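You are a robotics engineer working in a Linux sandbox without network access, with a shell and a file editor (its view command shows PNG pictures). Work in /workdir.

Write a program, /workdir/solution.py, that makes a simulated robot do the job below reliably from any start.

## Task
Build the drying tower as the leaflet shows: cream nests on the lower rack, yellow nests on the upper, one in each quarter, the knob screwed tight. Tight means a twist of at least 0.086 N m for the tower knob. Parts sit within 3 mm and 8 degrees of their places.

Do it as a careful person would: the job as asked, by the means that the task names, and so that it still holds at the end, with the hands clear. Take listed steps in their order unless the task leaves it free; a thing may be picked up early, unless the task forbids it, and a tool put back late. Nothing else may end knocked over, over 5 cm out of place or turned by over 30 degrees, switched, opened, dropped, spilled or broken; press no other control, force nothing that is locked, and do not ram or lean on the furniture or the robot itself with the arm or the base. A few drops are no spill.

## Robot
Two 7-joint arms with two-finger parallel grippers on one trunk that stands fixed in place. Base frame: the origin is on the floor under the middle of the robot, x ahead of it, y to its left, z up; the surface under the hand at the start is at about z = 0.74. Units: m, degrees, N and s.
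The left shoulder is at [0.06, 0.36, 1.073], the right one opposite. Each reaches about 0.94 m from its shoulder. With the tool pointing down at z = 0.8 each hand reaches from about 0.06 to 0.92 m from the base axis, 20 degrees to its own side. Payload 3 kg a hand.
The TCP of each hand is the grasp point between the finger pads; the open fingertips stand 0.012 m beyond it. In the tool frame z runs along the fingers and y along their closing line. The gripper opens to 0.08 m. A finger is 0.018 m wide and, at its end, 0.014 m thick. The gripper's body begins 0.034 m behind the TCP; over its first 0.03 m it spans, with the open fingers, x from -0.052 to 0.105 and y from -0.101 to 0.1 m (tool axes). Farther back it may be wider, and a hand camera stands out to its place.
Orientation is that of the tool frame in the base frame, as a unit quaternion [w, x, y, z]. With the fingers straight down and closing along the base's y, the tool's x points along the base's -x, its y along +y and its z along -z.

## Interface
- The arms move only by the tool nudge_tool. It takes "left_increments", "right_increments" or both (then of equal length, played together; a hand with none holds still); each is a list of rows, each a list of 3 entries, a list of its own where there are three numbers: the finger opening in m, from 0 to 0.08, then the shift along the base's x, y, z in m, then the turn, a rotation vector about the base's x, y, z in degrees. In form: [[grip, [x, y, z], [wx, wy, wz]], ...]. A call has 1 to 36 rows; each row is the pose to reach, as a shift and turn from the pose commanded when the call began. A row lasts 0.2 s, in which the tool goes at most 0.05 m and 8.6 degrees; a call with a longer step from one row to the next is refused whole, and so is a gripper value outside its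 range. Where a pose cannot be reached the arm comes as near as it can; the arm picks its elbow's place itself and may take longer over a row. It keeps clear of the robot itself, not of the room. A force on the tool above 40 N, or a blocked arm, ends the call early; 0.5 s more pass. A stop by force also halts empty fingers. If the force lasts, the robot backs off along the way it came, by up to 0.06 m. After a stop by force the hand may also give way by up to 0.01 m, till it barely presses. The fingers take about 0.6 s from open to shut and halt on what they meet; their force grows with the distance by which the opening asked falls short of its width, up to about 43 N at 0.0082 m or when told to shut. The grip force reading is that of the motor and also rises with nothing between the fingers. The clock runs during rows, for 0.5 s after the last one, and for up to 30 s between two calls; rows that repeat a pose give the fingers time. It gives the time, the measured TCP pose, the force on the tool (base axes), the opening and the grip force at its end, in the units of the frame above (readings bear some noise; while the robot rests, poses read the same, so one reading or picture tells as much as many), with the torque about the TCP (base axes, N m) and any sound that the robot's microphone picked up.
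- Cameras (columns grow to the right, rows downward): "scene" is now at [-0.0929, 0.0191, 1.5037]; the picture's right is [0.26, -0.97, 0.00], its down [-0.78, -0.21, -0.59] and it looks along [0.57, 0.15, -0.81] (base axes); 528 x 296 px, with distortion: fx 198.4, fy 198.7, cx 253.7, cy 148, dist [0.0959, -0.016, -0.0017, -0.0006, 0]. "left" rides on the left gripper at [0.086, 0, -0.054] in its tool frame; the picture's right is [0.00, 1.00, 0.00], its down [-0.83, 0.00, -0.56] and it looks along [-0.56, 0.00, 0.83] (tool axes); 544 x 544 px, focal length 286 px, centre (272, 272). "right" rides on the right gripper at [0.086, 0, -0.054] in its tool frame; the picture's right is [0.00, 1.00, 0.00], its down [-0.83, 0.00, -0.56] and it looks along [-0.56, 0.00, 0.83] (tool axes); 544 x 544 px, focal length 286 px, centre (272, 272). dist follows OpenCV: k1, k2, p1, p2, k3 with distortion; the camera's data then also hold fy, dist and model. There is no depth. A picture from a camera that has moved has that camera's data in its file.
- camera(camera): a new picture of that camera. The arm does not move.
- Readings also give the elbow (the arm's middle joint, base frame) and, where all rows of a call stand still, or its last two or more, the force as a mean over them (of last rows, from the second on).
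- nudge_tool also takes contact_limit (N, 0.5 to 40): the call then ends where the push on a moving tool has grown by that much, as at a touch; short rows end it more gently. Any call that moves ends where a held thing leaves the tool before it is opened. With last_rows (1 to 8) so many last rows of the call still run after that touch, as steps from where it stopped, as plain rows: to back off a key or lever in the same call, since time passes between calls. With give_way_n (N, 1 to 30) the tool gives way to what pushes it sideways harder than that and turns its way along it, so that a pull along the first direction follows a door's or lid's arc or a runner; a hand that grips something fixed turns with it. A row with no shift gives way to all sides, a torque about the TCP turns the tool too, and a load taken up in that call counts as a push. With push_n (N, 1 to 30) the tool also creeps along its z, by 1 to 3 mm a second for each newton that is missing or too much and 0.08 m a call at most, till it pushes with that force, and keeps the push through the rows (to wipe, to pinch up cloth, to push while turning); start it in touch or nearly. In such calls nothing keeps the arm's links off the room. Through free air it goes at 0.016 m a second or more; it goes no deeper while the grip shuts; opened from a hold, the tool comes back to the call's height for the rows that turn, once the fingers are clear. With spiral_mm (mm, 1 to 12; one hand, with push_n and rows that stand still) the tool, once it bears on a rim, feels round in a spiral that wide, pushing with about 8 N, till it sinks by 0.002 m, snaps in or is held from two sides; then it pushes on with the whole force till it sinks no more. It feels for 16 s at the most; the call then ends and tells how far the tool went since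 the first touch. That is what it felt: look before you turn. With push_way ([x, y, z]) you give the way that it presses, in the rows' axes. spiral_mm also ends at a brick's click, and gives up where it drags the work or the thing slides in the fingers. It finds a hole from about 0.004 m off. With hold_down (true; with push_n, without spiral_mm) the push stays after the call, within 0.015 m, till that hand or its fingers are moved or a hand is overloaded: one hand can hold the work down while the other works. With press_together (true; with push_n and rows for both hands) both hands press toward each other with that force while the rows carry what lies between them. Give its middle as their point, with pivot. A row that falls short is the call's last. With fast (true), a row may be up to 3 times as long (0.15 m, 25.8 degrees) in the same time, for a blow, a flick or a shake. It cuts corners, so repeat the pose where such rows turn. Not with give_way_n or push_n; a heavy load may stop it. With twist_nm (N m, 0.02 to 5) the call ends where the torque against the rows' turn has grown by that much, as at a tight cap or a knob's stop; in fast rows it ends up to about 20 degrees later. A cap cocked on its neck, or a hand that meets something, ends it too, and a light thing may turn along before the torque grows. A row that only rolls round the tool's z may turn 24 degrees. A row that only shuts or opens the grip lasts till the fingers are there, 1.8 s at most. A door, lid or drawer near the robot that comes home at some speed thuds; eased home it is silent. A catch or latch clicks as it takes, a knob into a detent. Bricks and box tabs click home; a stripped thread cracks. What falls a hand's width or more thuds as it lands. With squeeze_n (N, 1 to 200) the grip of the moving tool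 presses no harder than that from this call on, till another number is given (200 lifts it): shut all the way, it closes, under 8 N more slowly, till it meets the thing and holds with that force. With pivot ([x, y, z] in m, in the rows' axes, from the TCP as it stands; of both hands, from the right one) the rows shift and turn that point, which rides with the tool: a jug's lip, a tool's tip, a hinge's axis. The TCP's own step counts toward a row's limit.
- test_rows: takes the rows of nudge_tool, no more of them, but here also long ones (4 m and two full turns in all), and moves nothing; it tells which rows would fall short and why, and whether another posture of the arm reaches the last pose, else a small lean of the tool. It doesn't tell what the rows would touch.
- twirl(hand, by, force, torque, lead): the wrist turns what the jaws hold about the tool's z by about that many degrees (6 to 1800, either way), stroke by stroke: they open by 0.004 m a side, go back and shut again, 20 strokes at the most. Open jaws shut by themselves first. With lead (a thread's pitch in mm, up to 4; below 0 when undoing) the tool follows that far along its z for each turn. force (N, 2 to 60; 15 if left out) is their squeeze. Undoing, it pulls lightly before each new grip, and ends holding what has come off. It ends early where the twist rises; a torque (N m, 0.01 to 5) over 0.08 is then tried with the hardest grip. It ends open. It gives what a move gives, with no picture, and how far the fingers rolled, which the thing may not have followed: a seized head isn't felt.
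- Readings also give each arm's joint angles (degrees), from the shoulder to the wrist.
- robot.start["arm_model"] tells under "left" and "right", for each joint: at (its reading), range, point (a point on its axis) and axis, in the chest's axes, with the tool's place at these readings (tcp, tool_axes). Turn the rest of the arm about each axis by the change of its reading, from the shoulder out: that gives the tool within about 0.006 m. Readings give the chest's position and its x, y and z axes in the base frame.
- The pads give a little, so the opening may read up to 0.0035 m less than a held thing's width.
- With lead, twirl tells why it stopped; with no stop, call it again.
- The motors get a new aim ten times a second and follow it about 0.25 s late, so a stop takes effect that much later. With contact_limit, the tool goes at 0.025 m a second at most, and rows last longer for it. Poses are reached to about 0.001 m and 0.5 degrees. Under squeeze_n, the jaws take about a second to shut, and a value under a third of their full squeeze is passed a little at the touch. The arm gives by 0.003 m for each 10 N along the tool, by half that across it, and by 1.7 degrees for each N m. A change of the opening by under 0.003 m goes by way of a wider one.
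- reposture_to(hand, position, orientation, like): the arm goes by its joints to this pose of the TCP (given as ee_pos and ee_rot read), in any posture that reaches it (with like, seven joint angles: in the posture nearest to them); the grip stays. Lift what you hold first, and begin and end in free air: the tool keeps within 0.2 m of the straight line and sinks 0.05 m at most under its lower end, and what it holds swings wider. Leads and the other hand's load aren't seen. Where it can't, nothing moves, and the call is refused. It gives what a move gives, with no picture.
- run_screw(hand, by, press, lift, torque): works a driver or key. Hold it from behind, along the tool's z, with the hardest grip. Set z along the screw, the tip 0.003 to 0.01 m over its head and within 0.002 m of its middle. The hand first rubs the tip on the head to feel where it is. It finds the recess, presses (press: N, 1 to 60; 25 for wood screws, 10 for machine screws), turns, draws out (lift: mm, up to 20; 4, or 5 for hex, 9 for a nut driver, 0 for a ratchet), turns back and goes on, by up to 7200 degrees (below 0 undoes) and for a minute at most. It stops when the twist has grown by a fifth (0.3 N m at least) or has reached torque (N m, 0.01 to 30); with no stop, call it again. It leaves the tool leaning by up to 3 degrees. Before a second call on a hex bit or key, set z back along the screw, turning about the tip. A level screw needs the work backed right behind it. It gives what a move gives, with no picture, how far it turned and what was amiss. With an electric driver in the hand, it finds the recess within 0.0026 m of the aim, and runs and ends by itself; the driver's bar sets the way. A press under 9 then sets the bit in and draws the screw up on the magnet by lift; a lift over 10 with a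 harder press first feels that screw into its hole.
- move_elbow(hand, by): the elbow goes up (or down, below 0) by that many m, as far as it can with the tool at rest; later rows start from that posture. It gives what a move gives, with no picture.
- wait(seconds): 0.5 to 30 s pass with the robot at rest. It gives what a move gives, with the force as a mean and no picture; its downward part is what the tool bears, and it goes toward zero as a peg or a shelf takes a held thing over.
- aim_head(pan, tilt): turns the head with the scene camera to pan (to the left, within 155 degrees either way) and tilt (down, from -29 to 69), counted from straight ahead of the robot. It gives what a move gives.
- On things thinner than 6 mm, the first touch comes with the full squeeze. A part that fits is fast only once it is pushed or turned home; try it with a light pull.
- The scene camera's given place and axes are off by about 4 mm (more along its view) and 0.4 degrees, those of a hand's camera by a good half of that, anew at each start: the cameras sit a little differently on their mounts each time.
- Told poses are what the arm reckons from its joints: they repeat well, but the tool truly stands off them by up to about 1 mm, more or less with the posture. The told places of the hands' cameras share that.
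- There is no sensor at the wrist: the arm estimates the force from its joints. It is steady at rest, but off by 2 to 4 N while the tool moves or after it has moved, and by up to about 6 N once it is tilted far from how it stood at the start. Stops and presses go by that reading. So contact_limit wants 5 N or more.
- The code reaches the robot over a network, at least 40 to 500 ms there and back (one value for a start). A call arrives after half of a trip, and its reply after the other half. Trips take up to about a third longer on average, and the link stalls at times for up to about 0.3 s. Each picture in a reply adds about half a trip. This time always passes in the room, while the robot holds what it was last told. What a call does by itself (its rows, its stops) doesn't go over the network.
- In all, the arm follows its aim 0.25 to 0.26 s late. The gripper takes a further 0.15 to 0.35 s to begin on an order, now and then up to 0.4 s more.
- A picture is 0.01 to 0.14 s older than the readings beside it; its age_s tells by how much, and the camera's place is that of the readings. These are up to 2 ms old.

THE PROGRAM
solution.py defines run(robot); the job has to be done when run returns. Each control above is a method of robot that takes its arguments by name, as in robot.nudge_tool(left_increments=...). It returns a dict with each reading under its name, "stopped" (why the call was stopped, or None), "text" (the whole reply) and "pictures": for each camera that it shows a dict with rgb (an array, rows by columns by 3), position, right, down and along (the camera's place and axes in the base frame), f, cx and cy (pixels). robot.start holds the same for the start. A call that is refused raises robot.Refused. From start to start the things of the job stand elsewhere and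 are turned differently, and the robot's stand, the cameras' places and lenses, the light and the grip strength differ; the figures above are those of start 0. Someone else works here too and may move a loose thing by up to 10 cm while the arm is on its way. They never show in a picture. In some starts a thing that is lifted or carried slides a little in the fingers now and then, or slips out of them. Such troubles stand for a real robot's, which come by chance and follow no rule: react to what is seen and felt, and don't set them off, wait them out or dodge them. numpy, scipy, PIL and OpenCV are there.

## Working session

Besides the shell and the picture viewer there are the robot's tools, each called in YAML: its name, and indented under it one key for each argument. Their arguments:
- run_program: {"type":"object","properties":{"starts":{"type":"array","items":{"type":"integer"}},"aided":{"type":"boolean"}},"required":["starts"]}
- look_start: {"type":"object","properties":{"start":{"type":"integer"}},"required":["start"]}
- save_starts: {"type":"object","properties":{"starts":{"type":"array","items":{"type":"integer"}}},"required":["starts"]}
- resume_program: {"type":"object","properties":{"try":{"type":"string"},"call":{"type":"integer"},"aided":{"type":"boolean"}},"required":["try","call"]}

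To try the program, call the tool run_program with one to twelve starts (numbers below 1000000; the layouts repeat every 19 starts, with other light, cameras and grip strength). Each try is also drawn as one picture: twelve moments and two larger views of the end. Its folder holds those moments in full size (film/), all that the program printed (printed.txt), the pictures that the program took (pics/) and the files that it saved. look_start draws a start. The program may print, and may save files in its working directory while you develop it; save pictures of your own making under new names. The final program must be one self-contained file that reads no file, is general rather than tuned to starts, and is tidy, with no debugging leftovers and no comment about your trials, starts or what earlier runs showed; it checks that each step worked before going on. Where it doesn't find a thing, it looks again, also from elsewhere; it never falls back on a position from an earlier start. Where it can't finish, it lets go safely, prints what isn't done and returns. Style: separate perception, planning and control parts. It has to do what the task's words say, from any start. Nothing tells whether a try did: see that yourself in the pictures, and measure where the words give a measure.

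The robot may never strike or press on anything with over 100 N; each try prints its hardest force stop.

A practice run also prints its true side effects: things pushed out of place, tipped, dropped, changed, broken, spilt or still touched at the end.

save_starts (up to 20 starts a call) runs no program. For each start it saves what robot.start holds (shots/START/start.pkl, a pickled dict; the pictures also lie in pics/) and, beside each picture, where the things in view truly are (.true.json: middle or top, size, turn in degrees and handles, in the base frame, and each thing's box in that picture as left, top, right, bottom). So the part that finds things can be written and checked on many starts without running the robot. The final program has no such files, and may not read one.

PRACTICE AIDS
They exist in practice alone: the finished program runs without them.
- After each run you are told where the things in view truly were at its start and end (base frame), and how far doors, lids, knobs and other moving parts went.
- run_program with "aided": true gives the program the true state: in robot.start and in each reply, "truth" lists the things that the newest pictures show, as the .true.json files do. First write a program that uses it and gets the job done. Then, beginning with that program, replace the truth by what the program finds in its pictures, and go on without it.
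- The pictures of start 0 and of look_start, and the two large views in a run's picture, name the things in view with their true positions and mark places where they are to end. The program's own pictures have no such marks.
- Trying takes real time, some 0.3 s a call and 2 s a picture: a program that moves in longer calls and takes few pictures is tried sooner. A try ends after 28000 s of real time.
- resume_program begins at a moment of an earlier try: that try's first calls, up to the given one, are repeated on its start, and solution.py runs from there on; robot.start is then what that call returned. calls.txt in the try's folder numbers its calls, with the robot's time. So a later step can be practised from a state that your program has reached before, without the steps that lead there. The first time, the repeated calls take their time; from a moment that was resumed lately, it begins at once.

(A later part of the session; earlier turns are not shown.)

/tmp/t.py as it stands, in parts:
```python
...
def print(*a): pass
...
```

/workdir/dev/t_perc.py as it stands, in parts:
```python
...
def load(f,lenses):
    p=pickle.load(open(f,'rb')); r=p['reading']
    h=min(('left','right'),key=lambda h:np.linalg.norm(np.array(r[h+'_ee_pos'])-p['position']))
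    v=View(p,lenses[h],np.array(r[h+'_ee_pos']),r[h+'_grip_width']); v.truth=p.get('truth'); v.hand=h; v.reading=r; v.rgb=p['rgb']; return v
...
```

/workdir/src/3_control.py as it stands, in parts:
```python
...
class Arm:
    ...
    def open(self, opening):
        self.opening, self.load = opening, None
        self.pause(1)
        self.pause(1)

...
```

View /workdir/start0/pics/000_scene.png

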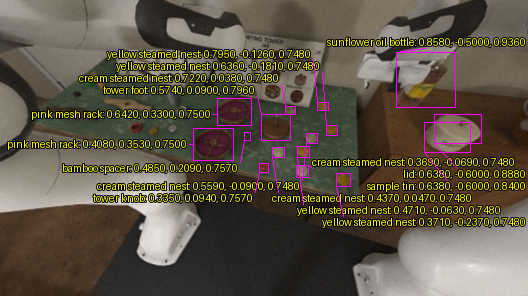

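```bash
cd /workdir && cat runs/010_start14/log.txt; ls runs/010_start14/pics | tr '\n' ' '; echo; cat runs/010_start8/log.txt; cat runs/010_start15/log.txt; cat dev/carry.py dev/mont.py dev/trace.py
```

```text
[34 67s] stock [('rac', 0.692, 0.406, 0.74), ('rac', 0.477, 0.462, 0.74), ('cre', 0.437, -0.1, 0.74), ('cre', 0.751, -0.019, 0.74), ('cre', 0.645, -0.2, 0.74), ('cre', 0.576, -0.103, 0.74), ('yel', 0.47, -0.01, 0.74), ('yel', 0.462, 0.129, 0.74), ('yel', 0.778, -0.168, 0.74), ('yel', 0.742, 0.087, 0.74), ('spa', 0.726, 0.246, 0.74), ('kno', 0.455, 0.227, 0.74)]
[34 67s] Moving the foot to where both hands can work on it.
[66 154s]    in hand rack [ 0.1 -0.  -0. ] 0.0 m0.96
[68 159s] The rack went 48.8 mm down the rod.
[73 163s] seated [ 0.00026984  0.00077282 -0.00049475] 0.9896798729896545
[86 188s]    in hand cream nest [ 0.  -0.   1.7] 0.0 m0.89
[93 198s] The cream nest lies 0.9 mm from its place.
[105 220s]    in hand cream nest [-0.   0.  -0.9] 0.0 m0.78
[114 233s] The cream nest lies 1.3 mm from its place.
[127 259s]    in hand cream nest [ 0. -0.  1.] 0.0 m0.97
[134 269s] The cream nest lies 1.5 mm from its place.
[146 291s]    in hand cream nest [ 0.  -0.   0.3] 0.0 m0.99
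[153 301s] The cream nest lies 1.9 mm from its place.
[165 323s]    in hand spacer [ 0.9 -0.  -6.4] 28.6 m0.93
[170 330s] The spacer went 3.1 mm down the rod.
[171 332s] Trouble: the spacer missed the rod.
[172 336s] STOPPED nudge_tool stopped in row 17 (left hand): the held thing left the tool; the commanded pose is now the measured one
[173 337s] Trouble: the spacer slipped out of the fingers.
[229 432s] stock [('rac', 0.476, 0.462, 0.74), ('yel', 0.741, 0.087, 0.74), ('yel', 0.778, -0.168, 0.74), ('yel', 0.462, 0.129, 0.74), ('yel', 0.47, -0.01, 0.74), ('kno', 0.454, 0.228, 0.74), ('cre', 0.625, 0.093, 0.768), ('cre', 0.551, 0.168, 0.768), ('cre', 0.551, 0.092, 0.768), ('cre', 0.626, 0.169, 0.768)]
[233 472s] The cream nest lies 1.9 mm from its place.
[238 484s] The cream nest lies 0.8 mm from its place.
[240 489s] The cream nest lies 1.7 mm from its place.
[244 502s] The cream nest lies 1.5 mm from its place.
[244 502s] Trouble: no spacer can be reached.
[297 592s] stock [('rac', 0.476, 0.463, 0.74), ('yel', 0.74, 0.089, 0.74), ('yel', 0.778, -0.167, 0.74), ('yel', 0.462, 0.129, 0.74), ('yel', 0.47, -0.01, 0.74), ('kno', 0.454, 0.228, 0.74), ('cre', 0.625, 0.093, 0.768), ('cre', 0.551, 0.168, 0.768), ('cre', 0.551, 0.093, 0.768), ('cre', 0.626, 0.169, 0.768)]
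[301 632s] The cream nest lies 1.9 mm from its place.
[306 645s] The cream nest lies 0.9 mm from its place.
[308 649s] The cream nest lies 1.8 mm from its place.
[312 662s] The cream nest lies 1.6 mm from its place.
[312 662s] Trouble: no spacer can be reached.
[365 752s] stock [('rac', 0.476, 0.462, 0.74), ('yel', 0.74, 0.089, 0.74), ('yel', 0.778, -0.168, 0.74), ('yel', 0.462, 0.129, 0.74), ('yel', 0.47, -0.01, 0.74), ('kno', 0.454, 0.229, 0.74), ('cre', 0.626, 0.094, 0.768), ('cre', 0.626, 0.169, 0.768), ('cre', 0.551, 0.168, 0.768), ('cre', 0.55, 0.092, 0.768)]
[367 786s] The cream nest lies 1.4 mm from its place.
[371 797s] The cream nest lies 1.8 mm from its place.
[375 809s] The cream nest lies 0.9 mm from its place.
[377 813s] The cream nest lies 1.5 mm from its place.
[377 813s] Trouble: no spacer can be reached.
[380 823s] Not done: spacer, rack, yellow nest, yellow nest, yellow nest, yellow nest, knob.
000_left.json 000_left.png 000_right.json 000_right.png 000_scene.json 000_scene.png 007_left.json 007_left.png 010_left.json 010_left.png 016_right.json 016_right.png 019_right.json 019_right.png 021_right.json 021_right.png 024_right.json 024_right.png 026_right.json 026_right.png 029_right.json 029_right.png 036_left.json 036_left.png 038_left.json 038_left.png 041_left.json 041_left.png 043_left.json 043_left.png 050_right.json 050_right.png 053_right.json 053_right.png 064_right.json 064_right.png 069_left.json 069_left.png 072_left.json 072_left.png 075_left.json 075_left.png 078_left.json 078_left.png 082_left.json 082_left.png 086_left.json 086_left.png 090_left.json 090_left.png 095_right.json 095_right.png 099_right.json 099_right.png 102_right.json 102_right.png 106_right.json 106_right.png 114_right.json 114_right.png 116_right.json 116_right.png 119_right.json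 119_right.png 123_right.json 123_right.png 127_right.json 127_right.png 137_right.json 137_right.png 140_right.json 140_right.png 143_right.json 143_right.png 146_right.json 146_right.png 152_right.json 152_right.png 160_right.json 160_right.png 163_right.json 163_right.png 167_right.json 167_right.png 170_right.json 170_right.png 173_right.json 173_right.png 181_right.json 181_right.png 184_left.json 184_left.png 188_left.json 188_left.png 191_left.json 191_left.png 194_left.json 194_left.png 213_left.json 213_left.png 215_left.json 215_left.png 220_right.json 220_right.png 223_right.json 223_right.png 228_left.json 228_left.png 230_left.json 230_left.png 232_left.json 232_left.png 239_right.json 239_right.png 241_right.json 241_right.png 243_right.json 243_right.png 250_left.json 250_left.png 252_left.json 252_left.png 254_left.json 254_left.png 259_right.json 259_right.png 261_right.json 261_right.png 264_right.json 264_right.png 269_left.json 269_left.png 274_right.json 274_right.png 276_right.json 276_right.png 281_left.json 281_left.png 287_left.json 287_left.png 289_left.json 289_left.png 295_right.json 295_right.png 297_right.json 297_right.png 302_left.json 302_left.png 304_left.json 304_left.png 306_left.json 306_left.png 313_right.json 313_right.png 315_right.json 315_right.png 317_right.json 317_right.png 323_left.json 323_left.png 325_left.json 325_left.png 328_left.json 328_left.png 333_right.json 333_right.png 335_right.json 335_right.png 337_right.json 337_right.png 342_left.json 342_left.png 347_right.json 347_right.png 349_right.json 349_right.png 354_left.json 354_left.png 360_left.json 360_left.png 362_left.json 362_left.png 367_right.json 367_right.png 369_right.json 369_right.png 374_left.json 374_left.png 377_left.json 377_left.png 379_left.json 379_left.png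 385_right.json 385_right.png 387_right.json 387_right.png 389_right.json 389_right.png 395_left.json 395_left.png 397_left.json 397_left.png 400_left.json 400_left.png 405_right.json 405_right.png 407_right.json 407_right.png 409_right.json 409_right.png 412_right.json 412_right.png 416_left.json 416_left.png 420_right.json 420_right.png 422_right.json 422_right.png 
[34 68s] stock [('rac', 0.794, 0.205, 0.74), ('rac', 0.581, 0.251, 0.74), ('cre', 0.774, -0.027, 0.74), ('cre', 0.713, -0.258, 0.74), ('cre', 0.631, -0.36, 0.74), ('cre', 0.486, -0.141, 0.74), ('yel', 0.648, -0.161, 0.74), ('yel', 0.53, -0.241, 0.74), ('yel', 0.784, -0.195, 0.74), ('yel', 0.906, -0.298, 0.74), ('spa', 0.489, -0.056, 0.74), ('kno', 0.636, -0.275, 0.74)]
[34 68s] Moving a cream nest aside.
[48 124s]    in hand cream nest [-0.  -0.  -0.1] 0.0 m0.94
[69 160s]    in hand rack [0.2 0.  0.1] 0.1 m0.94
[71 164s] The rack went 48.9 mm down the rod.
[76 168s] seated [-1.93062443e-04  1.95609093e-06  1.07142379e-03] 0.9876963496208191
[90 196s]    in hand cream nest [-0.  -0.  -0.2] 0.0 m0.90
[98 208s] The cream nest lies 1.4 mm from its place.
[109 227s]    in hand cream nest [-0.  0.  0.] 0.0 m0.90
[118 239s] The cream nest lies 0.4 mm from its place.
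[129 258s]    in hand cream nest [0.  0.  1.5] 0.0 m0.97
[136 268s] The cream nest lies 0.4 mm from its place.
[149 293s]    in hand cream nest [-0.  -0.  -0.8] 0.0 m0.69
[156 303s] The cream nest lies 0.7 mm from its place.
[168 322s]    in hand spacer [-1.2  0.   0.7] 4.2 m0.94
[172 329s] The spacer went 35.1 mm down the rod.
[176 333s] seated [ 0.         0.        -0.0016966] 0.7229543328285217
[191 360s] STOPPED nudge_tool stopped in row 8 (left hand): the held thing left the tool; the commanded pose is now the measured one
[192 362s] Trouble: the rack slipped out of the fingers.
[209 388s] stock [('rac', 0.795, 0.203, 0.74), ('yel', 0.529, -0.241, 0.74), ('yel', 0.648, -0.16, 0.74), ('yel', 0.783, -0.195, 0.74), ('yel', 0.906, -0.298, 0.74), ('kno', 0.636, -0.275, 0.74), ('cre', 0.666, 0.036, 0.768), ('cre', 0.593, -0.037, 0.768), ('cre', 0.668, -0.037, 0.768), ('cre', 0.591, 0.038, 0.768)]
[213 407s] The cream nest lies 0.0 mm from its place.
[216 413s] The cream nest lies 0.7 mm from its place.
[221 426s] The cream nest lies 0.2 mm from its place.
[224 432s] The cream nest lies 1.7 mm from its place.
[240 462s]    in hand rack [-0.1 -0.   0.1] 0.3 m0.94
[243 467s] The rack went 33.0 mm down the rod.
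[248 471s] seated [0.00014505 0.00016158 0.00056218] 0.9905229806900024
[262 496s]    in hand yellow nest [ 0.  -0.  -0.1] 0.0 m0.99
[271 508s] The yellow nest lies 0.4 mm from its place.
[282 526s]    in hand yellow nest [-0.  -0.   0.6] 0.0 m0.92
[289 536s] The yellow nest lies 1.2 mm from its place.
[300 553s]    in hand yellow nest [ 0.  -0.   0.2] 0.0 m0.89
[307 563s] The yellow nest lies 1.1 mm from its place.
[308 567s] Trouble: the right hand fell short of its goal.
[324 594s] stock [('yel', 0.906, -0.298, 0.74), ('kno', 0.636, -0.276, 0.74), ('yel', 0.594, 0.037, 0.822), ('yel', 0.669, -0.035, 0.822), ('yel', 0.668, 0.038, 0.822)]
[327 603s] The yellow nest lies 0.2 mm from its place.
[332 615s] The yellow nest lies 1.2 mm from its place.
[337 627s] The yellow nest lies 0.5 mm from its place.
[339 634s] Trouble: the right hand fell short of its goal.
[354 659s] stock [('yel', 0.906, -0.298, 0.74), ('kno', 0.636, -0.276, 0.74), ('yel', 0.594, 0.037, 0.822), ('yel', 0.668, 0.038, 0.822), ('yel', 0.669, -0.035, 0.822)]
[357 668s] The yellow nest lies 0.2 mm from its place.
[362 679s] The yellow nest lies 0.9 mm from its place.
[367 691s] The yellow nest lies 1.3 mm from its place.
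[369 700s] Trouble: the right hand fell short of its goal.
[384 725s] stock [('yel', 0.906, -0.298, 0.74), ('kno', 0.636, -0.276, 0.74), ('yel', 0.594, 0.037, 0.822), ('yel', 0.668, 0.038, 0.822), ('yel', 0.669, -0.036, 0.822)]
[387 734s] The yellow nest lies 0.3 mm from its place.
[392 746s] The yellow nest lies 0.5 mm from its place.
[397 758s] The yellow nest lies 1.3 mm from its place.
[399 765s] Trouble: the right hand fell short of its goal.
[401 774s] Not done: yellow nest, knob.
[33 64s] stock [('rac', 0.524, 0.421, 0.74), ('rac', 0.753, 0.357, 0.74), ('cre', 0.729, -0.04, 0.74), ('cre', 0.659, -0.253, 0.74), ('cre', 0.676, -0.164, 0.74), ('cre', 0.591, 0.196, 0.74), ('yel', 0.613, -0.047, 0.74), ('yel', 0.59, -0.135, 0.74), ('yel', 0.752, -0.136, 0.74), ('yel', 0.87, -0.155, 0.74), ('spa', 0.586, 0.047, 0.74), ('kno', 0.514, -0.151, 0.74)]
[33 64s] Moving a spacer aside.
[47 120s]    in hand spacer [ 2.7 -0.  -3.9] 3.6 m0.89
[53 128s] Moving the foot to where both hands can work on it.
[84 178s]    in hand rack [-0.2 -0.  -0.5] 0.9 m0.99
[88 184s] The rack went 48.3 mm down the rod.
[93 188s] seated [ 0.00012908 -0.00038548  0.00016106] 0.988308846950531
[101 207s] STOPPED nudge_tool stopped in row 1 (right hand): the held thing left the tool; the commanded pose is now the measured one
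[106 214s]    in hand cream nest [ 0.  -0.   6.2] 0.0 m0.93
[113 224s] The cream nest lies 1.0 mm from its place.
[125 245s]    in hand cream nest [-0.   0.   0.5] 0.0 m0.96
[133 256s] The cream nest lies 1.1 mm from its place.
[145 276s]    in hand cream nest [0.  0.  6.9] 0.0 m0.98
[153 287s] The cream nest lies 0.7 mm from its place.
[167 312s]    in hand cream nest [0. 0. 0.] 0.0 m0.77
[174 321s] The cream nest lies 1.5 mm from its place.
[188 346s]    in hand spacer [-1.4  0.   0.7] 0.3 m0.87
[192 352s] The spacer went 17.3 mm down the rod.
[196 355s] seated [ 0.          0.         -0.00091532] 0.7448519468307495
[196 355s] Moving a yellow nest aside.
[205 368s] STOPPED nudge_tool stopped in row 6 (right hand): the held thing left the tool; the commanded pose is now the measured one
[206 369s] Trouble: the yellow nest slipped out of the fingers.
[262 458s] stock [('rac', 0.524, 0.42, 0.74), ('yel', 0.614, -0.045, 0.74), ('yel', 0.87, -0.155, 0.74), ('yel', 0.751, -0.135, 0.74), ('yel', 0.59, -0.134, 0.74), ('kno', 0.514, -0.15, 0.74), ('cre', 0.607, 0.109, 0.768), ('cre', 0.531, 0.033, 0.768), ('cre', 0.608, 0.035, 0.768), ('cre', 0.534, 0.11, 0.768)]
[264 492s] The cream nest lies 0.9 mm from its place.
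[269 504s] The cream nest lies 1.4 mm from its place.
[274 516s] The cream nest lies 0.6 mm from its place.
[277 522s] The cream nest lies 1.5 mm from its place.
[277 522s] Moving a yellow nest aside.
[288 538s]    in hand yellow nest [ 0.   0.  -0.4] 0.0 m0.92
[308 572s]    in hand rack [-0.3 -0.  -0. ] 0.2 m0.95
[311 577s] The rack went 33.0 mm down the rod.
[316 581s] seated [ 4.77547372e-04  3.19373365e-04 -4.90879754e-05] 0.9906968474388123
[329 606s]    in hand yellow nest [-0.  -0.   0.9] 0.0 m0.97
[338 618s] The yellow nest lies 1.5 mm from its place.
[349 636s]    in hand yellow nest [-0.   0.   1.9] 0.0 m0.99
[356 645s] The yellow nest lies 0.1 mm from its place.
[370 670s]    in hand yellow nest [-0.  -0.  -0.3] 0.0 m0.89
[379 682s] The yellow nest lies 1.9 mm from its place.
[383 696s] Trouble: the right hand fell short of its goal.
[417 754s] stock [('yel', 0.87, -0.155, 0.74), ('kno', 0.514, -0.15, 0.74), ('yel', 0.609, 0.107, 0.822), ('yel', 0.531, 0.033, 0.822), ('yel', 0.536, 0.11, 0.822)]
[421 773s] The yellow nest lies 1.0 mm from its place.
[423 778s] The yellow nest lies 2.1 mm from its place.
[428 790s] The yellow nest lies 1.3 mm from its place.
[439 807s]    in hand yellow nest [-0.  0.  2.] 0.0 m0.98
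[447 818s] The yellow nest lies 2.1 mm from its place.
[461 840s]    in hand yellow nest [ 0.  -0.   0.5] 0.0 m1.00
[468 850s] The yellow nest lies 0.4 mm from its place.
[472 864s] Trouble: the right hand fell short of its goal.
[506 921s] stock [('yel', 0.869, -0.155, 0.74), ('kno', 0.514, -0.15, 0.74), ('yel', 0.608, 0.107, 0.822), ('yel', 0.608, 0.034, 0.822), ('yel', 0.535, 0.11, 0.822)]
[510 940s] The yellow nest lies 0.9 mm from its place.
[514 951s] The yellow nest lies 1.0 mm from its place.
[516 955s] The yellow nest lies 1.5 mm from its place.
[517 960s] Traceback (most recent call last):
  File "solution.py", line 1505, in run
    try: _run(_Rec(robot))
         ~~~~^^^^^^^^^^^^^
  File "solution.py", line 1480, in run
    builder.build()
    ~~~~~~~~~~~~~^^
  File "solution.py", line 1470, in build
    self.step()
    ~~~~~~~~~^^
  File "solution.py", line 1434, in step
    arm = self.pick(part, option)
  File "solution.py", line 1261, in pick
    arm = self.reach_for(part, option)
  File "solution.py", line 1242, in reach_for
    self.travel(arm, raised(pose, HOVER))
    ~~~~~~~~~~~^^^^^^^^^^^^^^^^^^^^^^^^^^
  File "solution.py", line 1119, in travel
    arm.move(route(self.world, arm.hand, arm.pose, unwound(arm.hand, pose), arm.points))
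    ~~~~~~~~^^^^^^^^^^^^^^^^^^^^^^^^^^^^^^^^^^^^^^^^^^^^^^^^^^^^^^^^^^^^^^^^^^^^^^^^^^^^
  File "solution.py", line 1040, in move
    if not self.play(np.concatenate([np.vstack([leg, leg[-1], leg[-1]]) for leg in legs])):
           ~~~~~~~~~^^^^^^^^^^^^^^^^^^^^^^^^^^^^^^^^^^^^^^^^^^^^^^^^^^^^^^^^^^^^^^^^^^^^^^
  File "solution.py", line 1030, in play
    ended = self.send(batch[:, :3] - self.pose[:3], turns, **options)
  File "solution.py", line 1020, in send
    self.reply = self.robot.nudge_tool(**{f'{self.hand}_increments': rows}, **options)
                 ~~~~~~~~~~~~~~~~~~~~~^^^^^^^^^^^^^^^^^^^^^^^^^^^^^^^^^^^^^^^^^^^^^^^^
  File "solution.py", line 1500, in call
    r = getattr(s._r, name)(**kw); s._keep(name, kw, r); return r
           ~~~~~~~~~~~~^^
Refused: row 1 steps farther than a row can; nothing moved

"""For every carry: the true place of the held thing in the tool's frame at each picture."""
import sys
exec(open('/workdir/dev/replay.py').read())
def carries(R):
    held={}; out=[]
    for i,(n,kw,r) in enumerate(R.L):
        if n=='nudge_tool':
            h='left' if 'left_increments' in kw else 'right'
            if kw[h+'_increments'][-1][0]==0:
                if h not in held: held[h]=[]; out.append((h,i,held[h]))
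                if 'left the tool' in (r['stopped'] or ''): held[h].append((i,None,None))
            else: held.pop(h,None)
        elif n=='camera' and kw['camera'] in held:
            h=kw['camera']; m=R.last_move(i); tcp=np.array(m[h+'_ee_pos']); rot=Rotation.from_quat(np.roll(m[h+'_ee_rot'],-1))
            T=[t for t in r.get('truth',[]) if kind_of(t['name'])]
            if T:
                t=min(T,key=lambda t:np.linalg.norm(t['centre']-tcp)); held[h].append((i,t,(rot.inv().apply(t['centre']-tcp)*1000).round(1),round(wrap(t['yaw']-yaw_of(rot.as_matrix()[:,1])))))
    return out
if __name__=='__main__':
  for f in sys.argv[1:]:
    R=Replay('runs/'+f); print(f)
    for h,i,c in carries(R):
        print(' ',h[0],i,kind_of(c[0][1]['name']).name if c and c[0][1] else '',' | '.join('LOST %d'%x[0] if x[1] is None else f"{x[0]} {x[2]} t{x[1]['tilt']} y{x[3]}" for x in c))
import sys,cv2,numpy as np,pickle
out,cols,scale=sys.argv[1],int(sys.argv[2]),float(sys.argv[3])
ims=[]
for f in sys.argv[4:]:
    rot=f.endswith(':r'); f=f[:-2] if rot else f
    im=np.ascontiguousarray(pickle.load(open(f,'rb'))['rgb'][...,::-1]) if f.endswith('.pkl') else cv2.imread(f)
    if rot: im=im[::-1,::-1].copy()
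    im=cv2.resize(im,None,fx=scale,fy=scale,interpolation=cv2.INTER_CUBIC if scale>1 else cv2.INTER_AREA)
    cv2.putText(im,'/'.join(f.split('/')[-3:]).replace('pics/','').replace('runs/',''),(3,14),0,.45,(0,255,255),1)
    ims.append(im)
H=max(i.shape[0] for i in ims);W=max(i.shape[1] for i in ims)
ims=[np.pad(i,((0,H-i.shape[0]),(0,W-i.shape[1]),(0,0))) for i in ims]
while len(ims)%cols: ims.append(ims[0]*0)
cv2.imwrite(out,np.vstack([np.hstack(ims[i:i+cols]) for i in range(0,len(ims),cols)]))
import sys
exec(open('/workdir/dev/replay.py').read())
R=Replay('runs/'+sys.argv[1]); a,b=int(sys.argv[2]),int(sys.argv[3]); word=sys.argv[4] if len(sys.argv)>4 else None
for i in range(a,min(b+1,len(R.L))):
    n,kw,r=R.L[i]
    h=kw.get('camera') or kw.get('hand') or ('left' if 'left_increments' in kw else 'right')
    m=R.last_move(i); tcp=np.array(m[h+'_ee_pos']); rot=Rotation.from_quat(np.roll(m[h+'_ee_rot'],-1))
    s=f"{i} {n[:5]} {h[0]} "
    if n!='camera': s+=f"{tcp} yaw {yaw_of(rot.as_matrix()[:,1])-90:.1f} w {m[h+'_grip_width']:.4f} ff {m[h+'_finger_force']} F {m[h+'_force']} rows {len(kw.get(h+'_increments',[]))} {[(k,v) for k,v in kw.items() if 'incr' not in k]} {(r['stopped'] or '')[:60]}"
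    elif word:
        T=[t for t in r.get('truth',[]) if word in t['name']]
        if T:
            t=min(T,key=lambda t:np.linalg.norm(t['centre']-tcp)); s+=f"    truth {t['centre']} yaw {t['yaw']} tilt {t['tilt']} size {t['size']} in tool {(rot.inv().apply(t['centre']-tcp)*1000).round(1)}"
    print(s)
```

View /workdir/runs/010_start14/film.png

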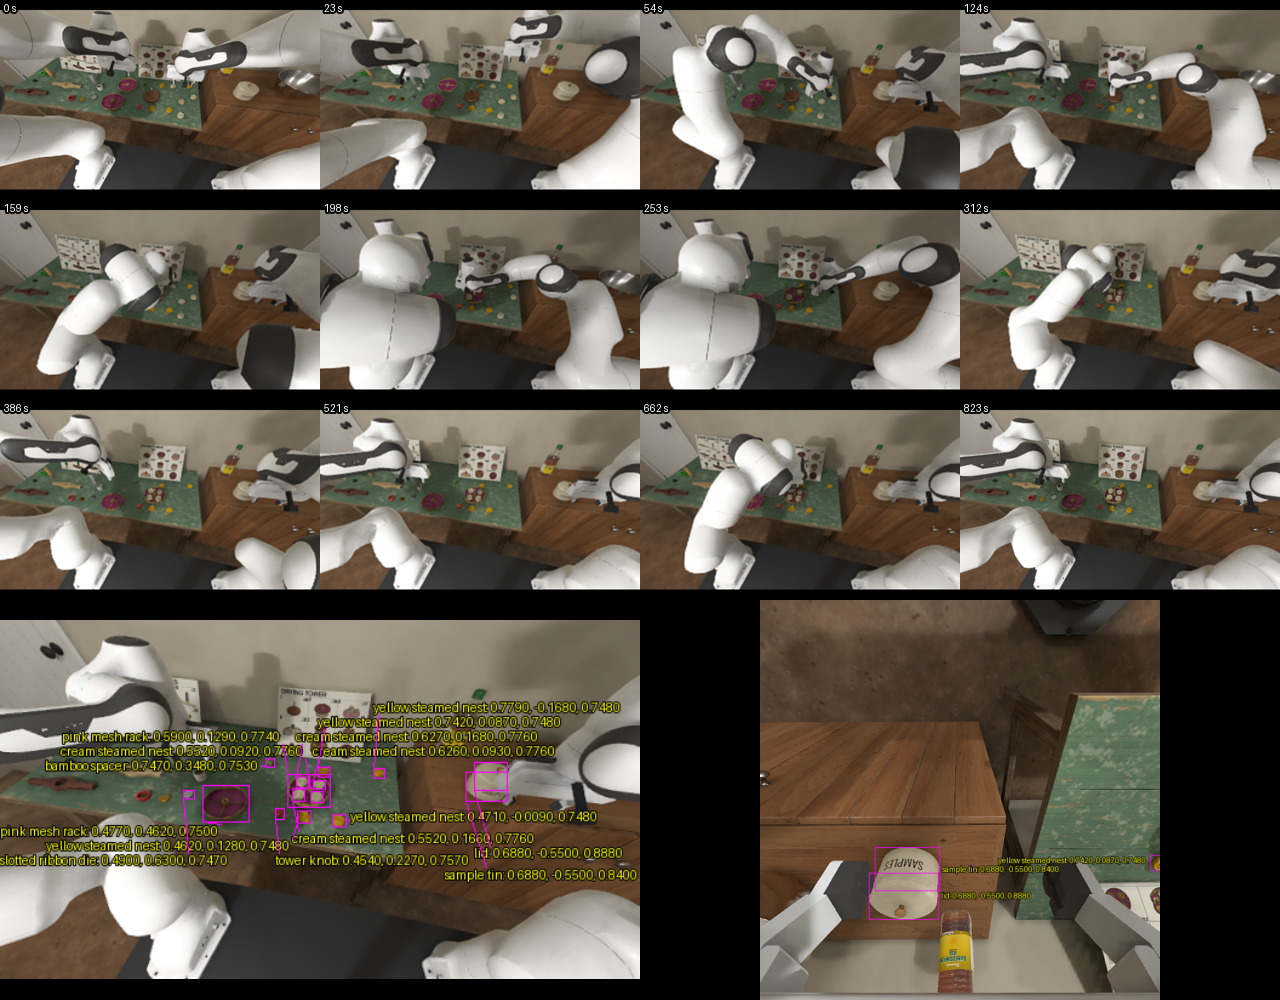

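```bash
cd /workdir && cat dev/joints.py; python3 dev/joints.py 010_start8 right 90 140 | head -50; python3 - <<'E'
import pickle
s=pickle.load(open('shots/0/start.pkl','rb'))
for j in s['arm_model']['left']['joints'] if 'joints' in s['arm_model']['left'] else [s['arm_model']['left']]: print(j)
E
```

```text
import sys
exec(open('/workdir/dev/replay.py').read())
R=Replay('runs/'+sys.argv[1]); h=sys.argv[2]; a,b=int(sys.argv[3]),int(sys.argv[4]); last=None
for i in range(a,min(b+1,len(R.L))):
    n,kw,r=R.L[i]
    if h+'_ee_pos' not in r: continue
    q=np.array(r[h+'_joint angles'])
    if last is not None and np.abs(q-last).max()<8: continue
    last=q; A=Arm(R,h); A.reply=r; p=A.pose
    print(i,n[:4],p[:3].round(2),'yaw %4.0f lean %3.0f'%tuple(p[3:]),'bear %4.0f wt %4.0f'%(bearing(h,p),wrist_turn(h,p)),q.round().astype(int),np.round(r[h+'_elbow'],2),'str %.2f'%stretch(h,p))
91 nudg [0.59 0.04 0.81] yaw  135 lean  -0 bear   37 wt   53 [-105  -53  135   97   47   51 -125] [ 0.19 -0.1   1.22] str 0.58
97 nudg [0.59 0.04 0.84] yaw  176 lean  -0 bear   37 wt   94 [-108  -47  139   98   39   50 -161] [ 0.2  -0.12  1.25] str 0.58
99 nudg [ 0.49 -0.14  0.81] yaw   70 lean   0 bear   27 wt   -2 [-87 -40 121 136  62  39 -84] [ 0.12 -0.12  1.29] str 0.40
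102 nudg [ 0.49 -0.14  0.76] yaw   70 lean   0 bear   27 wt   -2 [-94 -46 129 132  70  36 -89] [ 0.14 -0.1   1.25] str 0.41
107 nudg [ 0.49 -0.14  0.81] yaw   70 lean   0 bear   27 wt   -2 [-87 -40 121 136  62  39 -85] [ 0.12 -0.12  1.29] str 0.39
108 nudg [0.67 0.04 0.83] yaw   45 lean  -0 bear   33 wt  -33 [-110  -66  125   78   56   65  -37] [ 0.23 -0.09  1.16] str 0.64
117 nudg [0.67 0.04 0.84] yaw   85 lean   0 bear   33 wt    6 [-111  -63  128   79   52   63  -76] [ 0.23 -0.1   1.17] str 0.64
119 nudg [ 0.71 -0.26  0.81] yaw   50 lean  -0 bear    9 wt   -4 [-124  -61  124   97   60   57  -73] [ 0.29 -0.15  1.18] str 0.58
128 nudg [ 0.67 -0.04  0.83] yaw  -45 lean   0 bear   28 wt -118 [-104  -69  115   89   66   67   41] [ 0.21 -0.08  1.15] str 0.60
135 nudg [ 0.67 -0.04  0.84] yaw   -5 lean  -0 bear   28 wt  -78 [-106  -66  117   89   62   66    2] [ 0.21 -0.09  1.17] str 0.60
137 nudg [ 0.63 -0.36  0.81] yaw  -70 lean  -0 bear   -0 wt -115 [-116  -64  112  116   74   60   27] [ 0.26 -0.13  1.18] str 0.49
{'at': [5.61, -27.79, 6.73, 146.8, 3.48, 61.29, 9.67], 'range': [[-164.0, 164.0], [-99.0, 99.0], [-164.0, 164.0], [6.0, 174.0], [-164.0, 164.0], [-33.0, 179.0], [-209.0, 119.0]], 'point': [[0.06, 0.36, 0.0], [0.06, 0.36, 0.0], [-0.0866, 0.3744, 0.2795], [-0.0155, 0.3577, 0.3177], [0.3537, 0.2886, 0.2028], [0.3537, 0.2886, 0.2028], [0.4397, 0.2738, 0.0952]], 'axis': [[0.0, 0.0, -1.0], [0.0978, 0.9952, 0.0], [0.4641, -0.0456, -0.8846], [0.2002, 0.9782, 0.0546], [-0.8608, 0.149, 0.4866], [0.1715, 0.9852, 0.0016], [0.0067, -0.0028, 1.0]], 'slides': [False, False, False, False, False, False, False], 'tcp': [0.439, 0.274, -0.0048], 'tool_axes': [[-1.0, 0.0035, 0.0067], [0.0035, 1.0, 0.0028], [-0.0067, 0.0028, -1.0]]}
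```

```bash
cd /workdir && python3 dev/trace.py 010_start14 160 174 bamboo; python3 dev/trace.py 010_start8 183 193 pink; python3 dev/trace.py 010_start15 200 207 yellow; python3 - <<'E'
import pickle
for f,i in(('010_start14',172),('010_start8',191),('010_start15',205)):
    L=pickle.load(open(f'runs/{f}/calls.pkl','rb')); print(L[i][2]['text'][:700]); print()
E
cat runs/011_start8/log.txt | head -40; tail -60 runs/011_start8/solution.py
```

```text
160 nudge l [0.7252 0.2471 0.7737] yaw -40.4 w 0.0249 ff 14.2 F [-0.6, 0.0, -0.9] rows 1 [('squeeze_n', 15)] 
161 nudge l [0.7252 0.2471 0.7737] yaw -40.4 w 0.0249 ff 14.8 F [-0.6, 0.0, -0.9] rows 2 [] 
162 camer l     truth [0.726, 0.246, 0.757] yaw 152.0 tilt 0 size [0.026, 0.026, 0.034] in tool [-1.4 -0.3 16.7]
163 nudge l [0.7253 0.2471 0.8234] yaw -40.4 w 0.0249 ff 14.5 F [-0.6, 0.4, 0.0] rows 6 [] 
164 nudge l [0.5895 0.1308 0.9045] yaw -39.9 w 0.0249 ff 14.9 F [-0.7, 0.3, 0.0] rows 12 [] 
165 camer l     truth [0.59, 0.13, 0.888] yaw 152.0 tilt 0 size [0.026, 0.026, 0.034] in tool [-1.  -0.4 16.5]
166 nudge l [0.6004 0.1207 0.8792] yaw -39.8 w 0.0249 ff 14.5 F [0.0, 0.6, -2.0] rows 6 [] 
167 nudge l [0.6012 0.1215 0.8792] yaw -39.8 w 0.0249 ff 14.4 F [-0.7, 0.6, -1.8] rows 3 [] 
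168 nudge l [0.6002 0.1211 0.8788] yaw -40.3 w 0.0249 ff 14.6 F [0.6, -0.2, -1.7] rows 3 [] 
169 nudge l [0.6004 0.121  0.8711] yaw -40.1 w 0.0249 ff 14.4 F [-0.4, 0.1, 0.0] rows 12 [('contact_limit', 5)] stopped in row 4 (left hand): the force on the tool changed 
170 nudge l [0.6005 0.121  0.8712] yaw -40.1 w 0.0248 ff 14.6 F [-0.6, 0.3, 0.7] rows 3 [] 
171 nudge l [0.6004 0.1213 0.8941] yaw -40.2 w 0.0248 ff 14.5 F [-1.2, 1.0, -2.0] rows 4 [] 
172 nudge l [0.7122 0.2831 0.8312] yaw -119.4 w 0.0003 ff 0.1 F [-0.6, -0.2, -1.2] rows 18 [] stopped in row 17 (left hand): the held thing left the tool;
173 nudge l [0.7123 0.2831 0.8317] yaw -119.5 w 0.0003 ff 0.1 F [-0.8, 0.4, -0.2] rows 3 [] 
174 nudge l [0.7123 0.2831 0.8317] yaw -119.5 w 0.0203 ff 0.0 F [-0.9, 0.3, -0.3] rows 1 [] 
183 camer l     truth [0.793, 0.205, 0.75] yaw 5.0 tilt 0 size [0.18, 0.18, 0.02] in tool [ 0.4 -1.1 59.6]
184 nudge l [0.7931 0.2051 0.7954] yaw -40.1 w 0.0499 ff 0.2 F [0.1, -1.0, -0.4] rows 3 [] 
185 nudge l [0.7931 0.2054 0.7601] yaw -40.1 w 0.0499 ff 0.1 F [-0.1, 0.1, 0.2] rows 8 [('contact_limit', 6)] 
186 camer l     truth [0.793, 0.205, 0.75] yaw 5.0 tilt 0 size [0.18, 0.18, 0.02] in tool [-0.2 -0.4 10.1]
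187 nudge l [0.793  0.2052 0.7599] yaw -40.1 w 0.0268 ff 21.0 F [0.1, -0.1, 0.6] rows 1 [('squeeze_n', 25)] 
188 nudge l [0.793  0.2052 0.7599] yaw -40.1 w 0.0268 ff 20.6 F [0.1, -0.1, 0.8] rows 2 [] 
189 camer l     truth [0.793, 0.205, 0.75] yaw 5.0 tilt 0 size [0.18, 0.18, 0.02] in tool [-0.1 -0.2  9.9]
190 nudge l [0.7929 0.2053 0.81  ] yaw -40.1 w 0.0268 ff 19.9 F [0.0, -0.3, 0.6] rows 6 [] 
191 nudge l [0.7737 0.1856 0.8904] yaw -40.4 w 0.0000 ff 0.0 F [-1.1, 0.1, -0.9] rows 14 [] stopped in row 8 (left hand): the held thing left the tool; 
192 nudge l [0.7753 0.1843 0.8911] yaw -40.5 w 0.0000 ff 0.0 F [-0.1, 0.2, 0.1] rows 3 [] 
193 nudge l [0.7754 0.1831 0.8909] yaw -40.5 w 0.0200 ff 0.0 F [-0.5, 0.2, 0.0] rows 1 [] 
200 nudge r [ 0.6113 -0.0459  0.7552] yaw -249.6 w 0.0678 ff 0.1 F [-2.2, -1.4, -1.1] rows 8 [('contact_limit', 6)] 
201 camer r     truth [0.611, -0.047, 0.748] yaw -110.0 tilt 0 size [0.051, 0.051, 0.016] in tool [0.9 0.7 7.2]
202 nudge r [ 0.6111 -0.046   0.7552] yaw -249.6 w 0.0505 ff 1.9 F [-1.7, -1.2, -1.2] rows 1 [('squeeze_n', 3)] 
203 nudge r [ 0.6111 -0.046   0.7552] yaw -249.6 w 0.0505 ff 2.1 F [-1.8, -1.4, -1.1] rows 2 [] 
204 camer r     truth [0.611, -0.047, 0.748] yaw -110.0 tilt 0 size [0.051, 0.051, 0.016] in tool [0.9 0.5 7.2]
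205 nudge r [ 0.6115 -0.0465  0.8052] yaw -249.6 w 0.0409 ff 0.0 F [-0.3, -1.8, -2.4] rows 6 [] stopped in row 6 (right hand): the held thing left the tool;
206 nudge r [ 0.6114 -0.0465  0.8051] yaw -249.6 w 0.0230 ff 0.1 F [-0.4, -1.9, -2.3] rows 3 [] 
207 nudge r [ 0.6114 -0.0465  0.8051] yaw -249.6 w 0.0429 ff 0.0 F [-0.7, -1.8, -2.3] rows 1 [] 
time_s: 336.0
left_ee_pos: [0.7122, 0.2831, 0.8312]
left_ee_rot: [-0.127, 0.837, 0.488, 0.213]
left_force: [-0.6, -0.2, -1.2]
left_moment: [0.04, -0.02, 0.14]
left_grip_width: 0.0003
left_finger_force: 0.1
left_joint angles: [-128.0, -47.1, 136.4, 109.3, 4.4, 28.0, -103.0]
left_elbow: [0.273, 0.181, 1.244]
right_ee_pos: [0.3806, -0.4401, 1.0606]
right_ee_rot: [-0.001, -0.003, 1.0, 0.002]
right_force: [0.2, 0.7, 0.7]
right_moment: [-0.23, 0.31, 0.07]
right_grip_width: 0.0603
right_finger_force: 0.2
right_joint angles: [-26.9, -40.3, 12.0, 156.4, 8.8, 63.6, -21.9]
right_elbow: [-0.06, -0.2798, 1.3661]
left joints allow a turn about the tool's z of: [130.0, -260.0]
chest position: [0.0003, 0.00

time_s: 359.9
left_ee_pos: [0.7737, 0.1856, 0.8904]
left_ee_rot: [-0.001, 0.345, 0.938, -0.004]
left_force: [-1.1, 0.1, -0.9]
left_moment: [-0.02, 0.16, -0.12]
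left_grip_width: 0.0
left_finger_force: 0.0
left_joint angles: [-132.2, -58.8, 128.3, 75.8, 47.1, 67.6, -48.4]
left_elbow: [0.3069, 0.1839, 1.193]
right_ee_pos: [0.3799, -0.4405, 1.0608]
right_ee_rot: [-0.002, -0.002, 1.0, 0.001]
right_force: [-2.3, 3.1, 1.6]
right_moment: [-0.23, -0.21, -0.12]
right_grip_width: 0.0455
right_finger_force: 0.0
right_joint angles: [-57.5, -50.1, 39.1, 154.6, 30.7, 71.4, -41.1]
right_elbow: [-0.0049, -0.1621, 1.3251]
left joints allow a turn about the tool's z of: [170.0, -170.0]
chest position: [-0.0011

time_s: 367.6
left_ee_pos: [0.3801, 0.4391, 1.0607]
left_ee_rot: [-0.002, 0.002, 1.0, 0.001]
left_force: [-1.5, -1.2, -1.3]
left_mean force: [-1.83, -0.66, -1.25]
left_moment: [0.07, -0.07, 0.11]
left_grip_width: 0.0597
left_finger_force: 0.0
left_joint angles: [-131.5, 66.2, 128.5, 152.5, -46.0, 84.7, 27.0]
left_elbow: [-0.07, 0.604, 1.248]
right_ee_pos: [0.6115, -0.0465, 0.8052]
right_ee_rot: [0.002, 0.821, -0.571, 0.0]
right_force: [-0.3, -1.8, -2.4]
right_mean force: [-0.7, -1.81, -2.67]
right_moment: [0.26, 0.02, 0.06]
right_grip_width: 0.0409
right_finger_force: 0.0
right_joint angles: [-109.3, -49.5, 135.1, 104.3, 47.0, 47.1, -108.7]
right_elbow: [0.2069, -0.1159, 1.234]
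right joints 

[3 10s] a [ 6.2900e-01 -2.2900e-01  9.1000e-01 -7.1768e+01  6.7000e-02] [  3.  19.  10. 120.  -5.  42.  88.] [ 0.2371 -0.3349  1.3462] ["right joints allow a turn about the tool's z of: [30.0, -330.0]"]
[5 18s] b [ 6.31000e-01 -2.30000e-01  9.10000e-01  1.88139e+02 -1.14000e-01] [ -35.   28.   50.  118.  -29.   47. -156.] [ 0.256  -0.4191  1.3271] ["right joints allow a turn about the tool's z of: [290.0, -70.0]"]
[6 20s] elbow [ 6.31000e-01 -2.30000e-01  9.10000e-01  1.88024e+02  1.06000e-01] [ -17.   22.   31.  119.  -16.   44. -165.] [ 0.246  -0.3732  1.341 ] ['right hand out of reach, approached as far as the arm can: row 1']
[8 28s] c [ 6.3000e-01 -2.3000e-01  9.1000e-01 -7.1768e+01  5.1000e-02] [ 20.  18.  -7. 120.   3.  42.  82.] [ 0.2312 -0.3091  1.3471] ["right joints allow a turn about the tool's z of: [40.0, -330.0]"]
[9 29s] elbow [ 6.3000e-01 -2.3000e-01  9.1000e-01 -7.1768e+01  5.1000e-02] [ 20.  18.  -7. 120.   3.  42.  82.] [ 0.2312 -0.3091  1.3471] ['right hand out of reach, approached as far as the arm can: row 1']
[11 38s] d [ 6.30000e-01 -2.29000e-01  9.10000e-01  1.87682e+02  8.00000e-03] [ -16.   21.   29.  119.  -15.   43. -165.] [ 0.245  -0.3689  1.3421] ["right joints allow a turn about the tool's z of: [300.0, -70.0]"]
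[13 45s] e [ 0.379 -0.44   1.059 -0.115 -0.   ] [-38. -42.  22. 156.  16.  65. -28.] [-0.0449 -0.2409  1.358 ] ["right joints allow a turn about the tool's z of: [190.0, -250.0]"]
[14 48s] f [ 0.66  -0.139  1.06  -0.115  0.   ] [-23.  24.  51.  98. -20.  68.  33.] [ 0.247  -0.3711  1.3399] ["right joints allow a turn about the tool's z of: [90.0, -260.0]"]
[15 49s] elbow [ 0.661 -0.14   1.06  -0.115  0.   ] [-17.  21.  42.  98. -15.  67.  30.] [ 0.2399 -0.356   1.345 ] ['right hand out of reach, approached as far as the arm can: row 1']
[16 51s] repost [ 0.66  -0.139  1.06  -0.    -0.   ] [21. 16. -1. 98.  1. 65. 20.] [ 0.2171 -0.301   1.353 ] []
[17 56s] repost [  0.85   -0.3     1.    180.075 -35.057] [  -5.   35.   10.   92.  -21.   19. -161.] [ 0.308  -0.367   1.2861] []
[18 58s] far [  0.905  -0.299   0.81  180.    -35.022] [  -1.   65.    5.   68.  -22.   13. -160.] [ 0.381  -0.3561  1.132 ] ["right joints allow a turn about the tool's z of: [320.0, -60.0]"]
[21 69s] g [  0.37   -0.241   0.849 -79.773   0.235] [ 51.  -7. -34. 168. -14.  19. 110.] [ 0.113  -0.367   1.3949] ["right joints allow a turn about the tool's z of: [10.0, -360.0]"]
[22 70s] elbow [  0.37   -0.241   0.849 -79.699   0.235] [ 51.  -7. -34. 168. -14.  19. 110.] [ 0.113  -0.367   1.3949] ['right hand out of reach, approached as far as the arm can: row 1']
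[25 80s] h [ 5.91000e-01  1.00000e-01  8.90000e-01  2.20133e+02 -1.47000e-01] [  37.   39.    5.   90.   -4.   52. -177.] [ 0.2649 -0.1981  1.2689] ["right joints allow a turn about the tool's z of: [320.0, -50.0]"]
[26 81s] elbow [ 5.91000e-01  1.00000e-01  8.90000e-01  2.20133e+02 -1.47000e-01] [  37.   39.    5.   90.   -4.   52. -177.] [ 0.2649 -0.1981  1.2689] ['right hand out of reach, approached as far as the arm can: row 1']
[27 84s] i [ 3.70000e-01 -2.40000e-01  8.50000e-01  1.99697e+02 -1.33000e-01] [  24.   -7.   -3.  168.   -1.   18. -178.] [ 0.1031 -0.3449  1.396 ] ["right joints allow a turn about the tool's z of: [310.0, -30.0]"]
[28 85s] elbow [ 3.70000e-01 -2.40000e-01  8.50000e-01  1.99697e+02 -1.33000e-01] [  24.   -7.   -3.  168.   -1.   18. -178.] [ 0.1031 -0.3449  1.396 ] ['right hand out of reach, approached as far as the arm can: row 1']
[30 94s] j [  0.589   0.1     0.89  -60.101   0.172] [ 56.  40. -18.  89.  15.  53.  93.] [ 0.2289 -0.1561  1.2649] ["right joints allow a turn about the tool's z of: [40.0, -330.0]"]
[31 95s] elbow [  0.589   0.1     0.89  -60.101   0.115] [44. 38. -4. 90.  3. 52. 99.] [ 0.2511 -0.1819  1.2691] ['right hand out of reach, approached as far as the arm can: row 1']
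[34 102s] 0 3
[35 105s]    first 50.2 mm 2.9 N None
[36 106s]    then 50.2 mm 2.4 N None
[37 107s]    later 50.2 mm 2.5 N None
[40 111s] 0 3
[41 113s]    first 49.7 mm 3.2 N None
[42 114s]    then 49.7 mm 3.0 N None
[43 115s]    later 49.7 mm 3.0 N None
[46 118s] 0 1.5
[47 121s]    first 50.2 mm 3.9 N None
[48 122s]    then 50.2 mm 3.7 N None
[49 123s]    later 50.2 mm 3.9 N None
[52 126s] 0 1.5
[53 129s]    first 50.4 mm 3.9 N None
[54 130s]    then 50.4 mm 3.8 N None
[55 131s]    later 50.4 mm 3.4 N None
[58 134s] 0.0495 3
[59 136s]    first 49.7 mm 7.3 N None
[60 136s] STOPPED nudge_tool stopped in row 1 (right hand): the held thing left the tool; the commanded pose is now the measured one
[60 136s]    then 61.0 mm 1.5 N stopped in row 1 (right hand): the held thing left the tool; the commanded pose is now the measured one
    with open('log.txt', 'a') as f: _b.print('[%d %.0fs]' % (_STATE['n'], _STATE['t']), *a, file=f)
class _Rec:
    def __init__(s, robot): s._r = robot; s.start = robot.start; s.Refused = robot.Refused; s._keep('start', {}, robot.start)
    def _keep(s, name, kw, r):
        q = {k: v for k, v in r.items() if k != 'pictures'}
        q['pictures'] = {c: {k: v for k, v in p.items() if k != 'rgb'} for c, p in (r.get('pictures') or {}).items()}
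        _LOG.append((name, kw, q)); _STATE['n'] = len(_LOG) - 1; _STATE['t'] = r.get('time_s', _STATE['t'])
        if r.get('stopped') and 'as much as was asked' not in r['stopped']: print('STOPPED', name, r['stopped'])
    def __getattr__(s, name):
        def call(**kw):
            r = getattr(s._r, name)(**kw); s._keep(name, kw, r); return r
        return call
_run = run
def run(robot):
    t0 = _t.process_time()
    try: _run(_Rec(robot))
    except Exception: print(_tb.format_exc())
    finally: _pk.dump(_LOG, open('calls.pkl', 'wb'))
    L = open('log.txt').read().splitlines()
    _b.print('troubles', sum('Trouble:' in l for l in L), '|', L[-1][:150], '| cpu %.0f' % (_t.process_time() - t0))

def natural(hand, pose):
    along = orientation(pose).apply(UP)
    return None
def _run(robot):
    B = Builder(robot); R, L = B.arms['right'], B.arms['left']
    def say(a, n):
        t = [l for l in a.reply['text'].splitlines() if not l.startswith(('left_', 'right_', 'chest', 'head', 'time'))]
        print(n, a.pose.round(3), a.reading('joint angles').round(), a.reading('elbow'), t)
    def f(n): print('  ', n, '%.1f mm %.1f N' % (R.width * 1000, R.reading('finger_force')), R.reply['stopped'])
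    def elbow(a, by):
        try: a.reply = robot.move_elbow(hand=a.hand, by=by); say(a, 'elbow')
        except robot.Refused as e: print('REFUSED', e)
    def repost(a, pose, like):
        q = np.roll(orientation(pose).as_quat(), 1)
        try: a.reply = robot.reposture_to(hand=a.hand, position=pose[:3].tolist(), orientation=q.tolist(), like=like); say(a, 'repost')
        except robot.Refused as e: print('REFUSED', e)
    P = lambda *a: np.array(a, float)
    B.park(L); B.park(R)
    R.move([P(.63, -.23, .91, -72, 0)]); say(R, 'a'); R.move([P(.63, -.23, .91, 188, 0)]); say(R, 'b'); elbow(R, 0.2)
    R.move([P(.63, -.23, .91, -72, 0)]); say(R, 'c'); elbow(R, 0.2); R.move([P(.63, -.23, .91, 188, 0)]); say(R, 'd')
    R.move([P(.38, -.44, 1.06, 0, 0)]); say(R, 'e'); R.move([P(.66, -.14, 1.06, 0, 0)]); say(R, 'f'); elbow(R, 0.2)
    repost(R, R.pose, [20, 15, 0, 97, 0, 68, 20])
    repost(R, P(.85, -.3, 1.0, 180, -35), [4, 40, 0, 70, 0, 30, -176])
    R.move([P(.905, -.299, .81, 180, -35)]); say(R, 'far'); R.move([P(.85, -.3, .9, 180, -35)])
    R.move([P(.37, -.24, .85, -80, 0)]); say(R, 'g'); elbow(R, 0.2)
    R.move([P(.59, .1, .89, 220, 0)]); say(R, 'h'); elbow(R, 0.2)
    R.move([P(.37, -.24, .85, 200, 0)]); say(R, 'i'); elbow(R, 0.2)
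    R.move([P(.59, .1, .89, -60, 0)]); say(R, 'j'); elbow(R, 0.2)
    for (x, y, yaw), mode in (((.631, -.361, 90), 'try'), ((.485, -.141, 70), 10), ((.712, -.258, 50), 40)):
        R.opening = .068; R.move([raised(R.pose, .9 - R.pose[2]), P(x, y, .9, yaw, 0), P(x, y, .7555, yaw, 0)]); R.look()
        if mode == 'try':
            for target, sq in ((0, 3), (0, 3), (0, 1.5), (0, 1.5), (.0495, 3), (.0495, 3), (.049, 3), (.049, 3), (.048, 3), (.0495, 200), (.0495, 200)):
                R.opening = target; print(target, sq); R.pause(1, squeeze_n=sq); f('first'); R.pause(1); f('then'); R.pause(3); f('later')
                if target: R.opening = 0; R.pause(1, squeeze_n=3); f('shut'); R.pause(3); f('later')
                R.open(.062); R.move([R.pose + [0, 0, 0, 6, 0]])
        else:
            R.opening = 0; R.pause(1, squeeze_n=mode); R.pause(5); f('hard %s' % mode); R.open(.068)
        R.look(); R.rise(.05); R.look()
    R.rise(.1)
```

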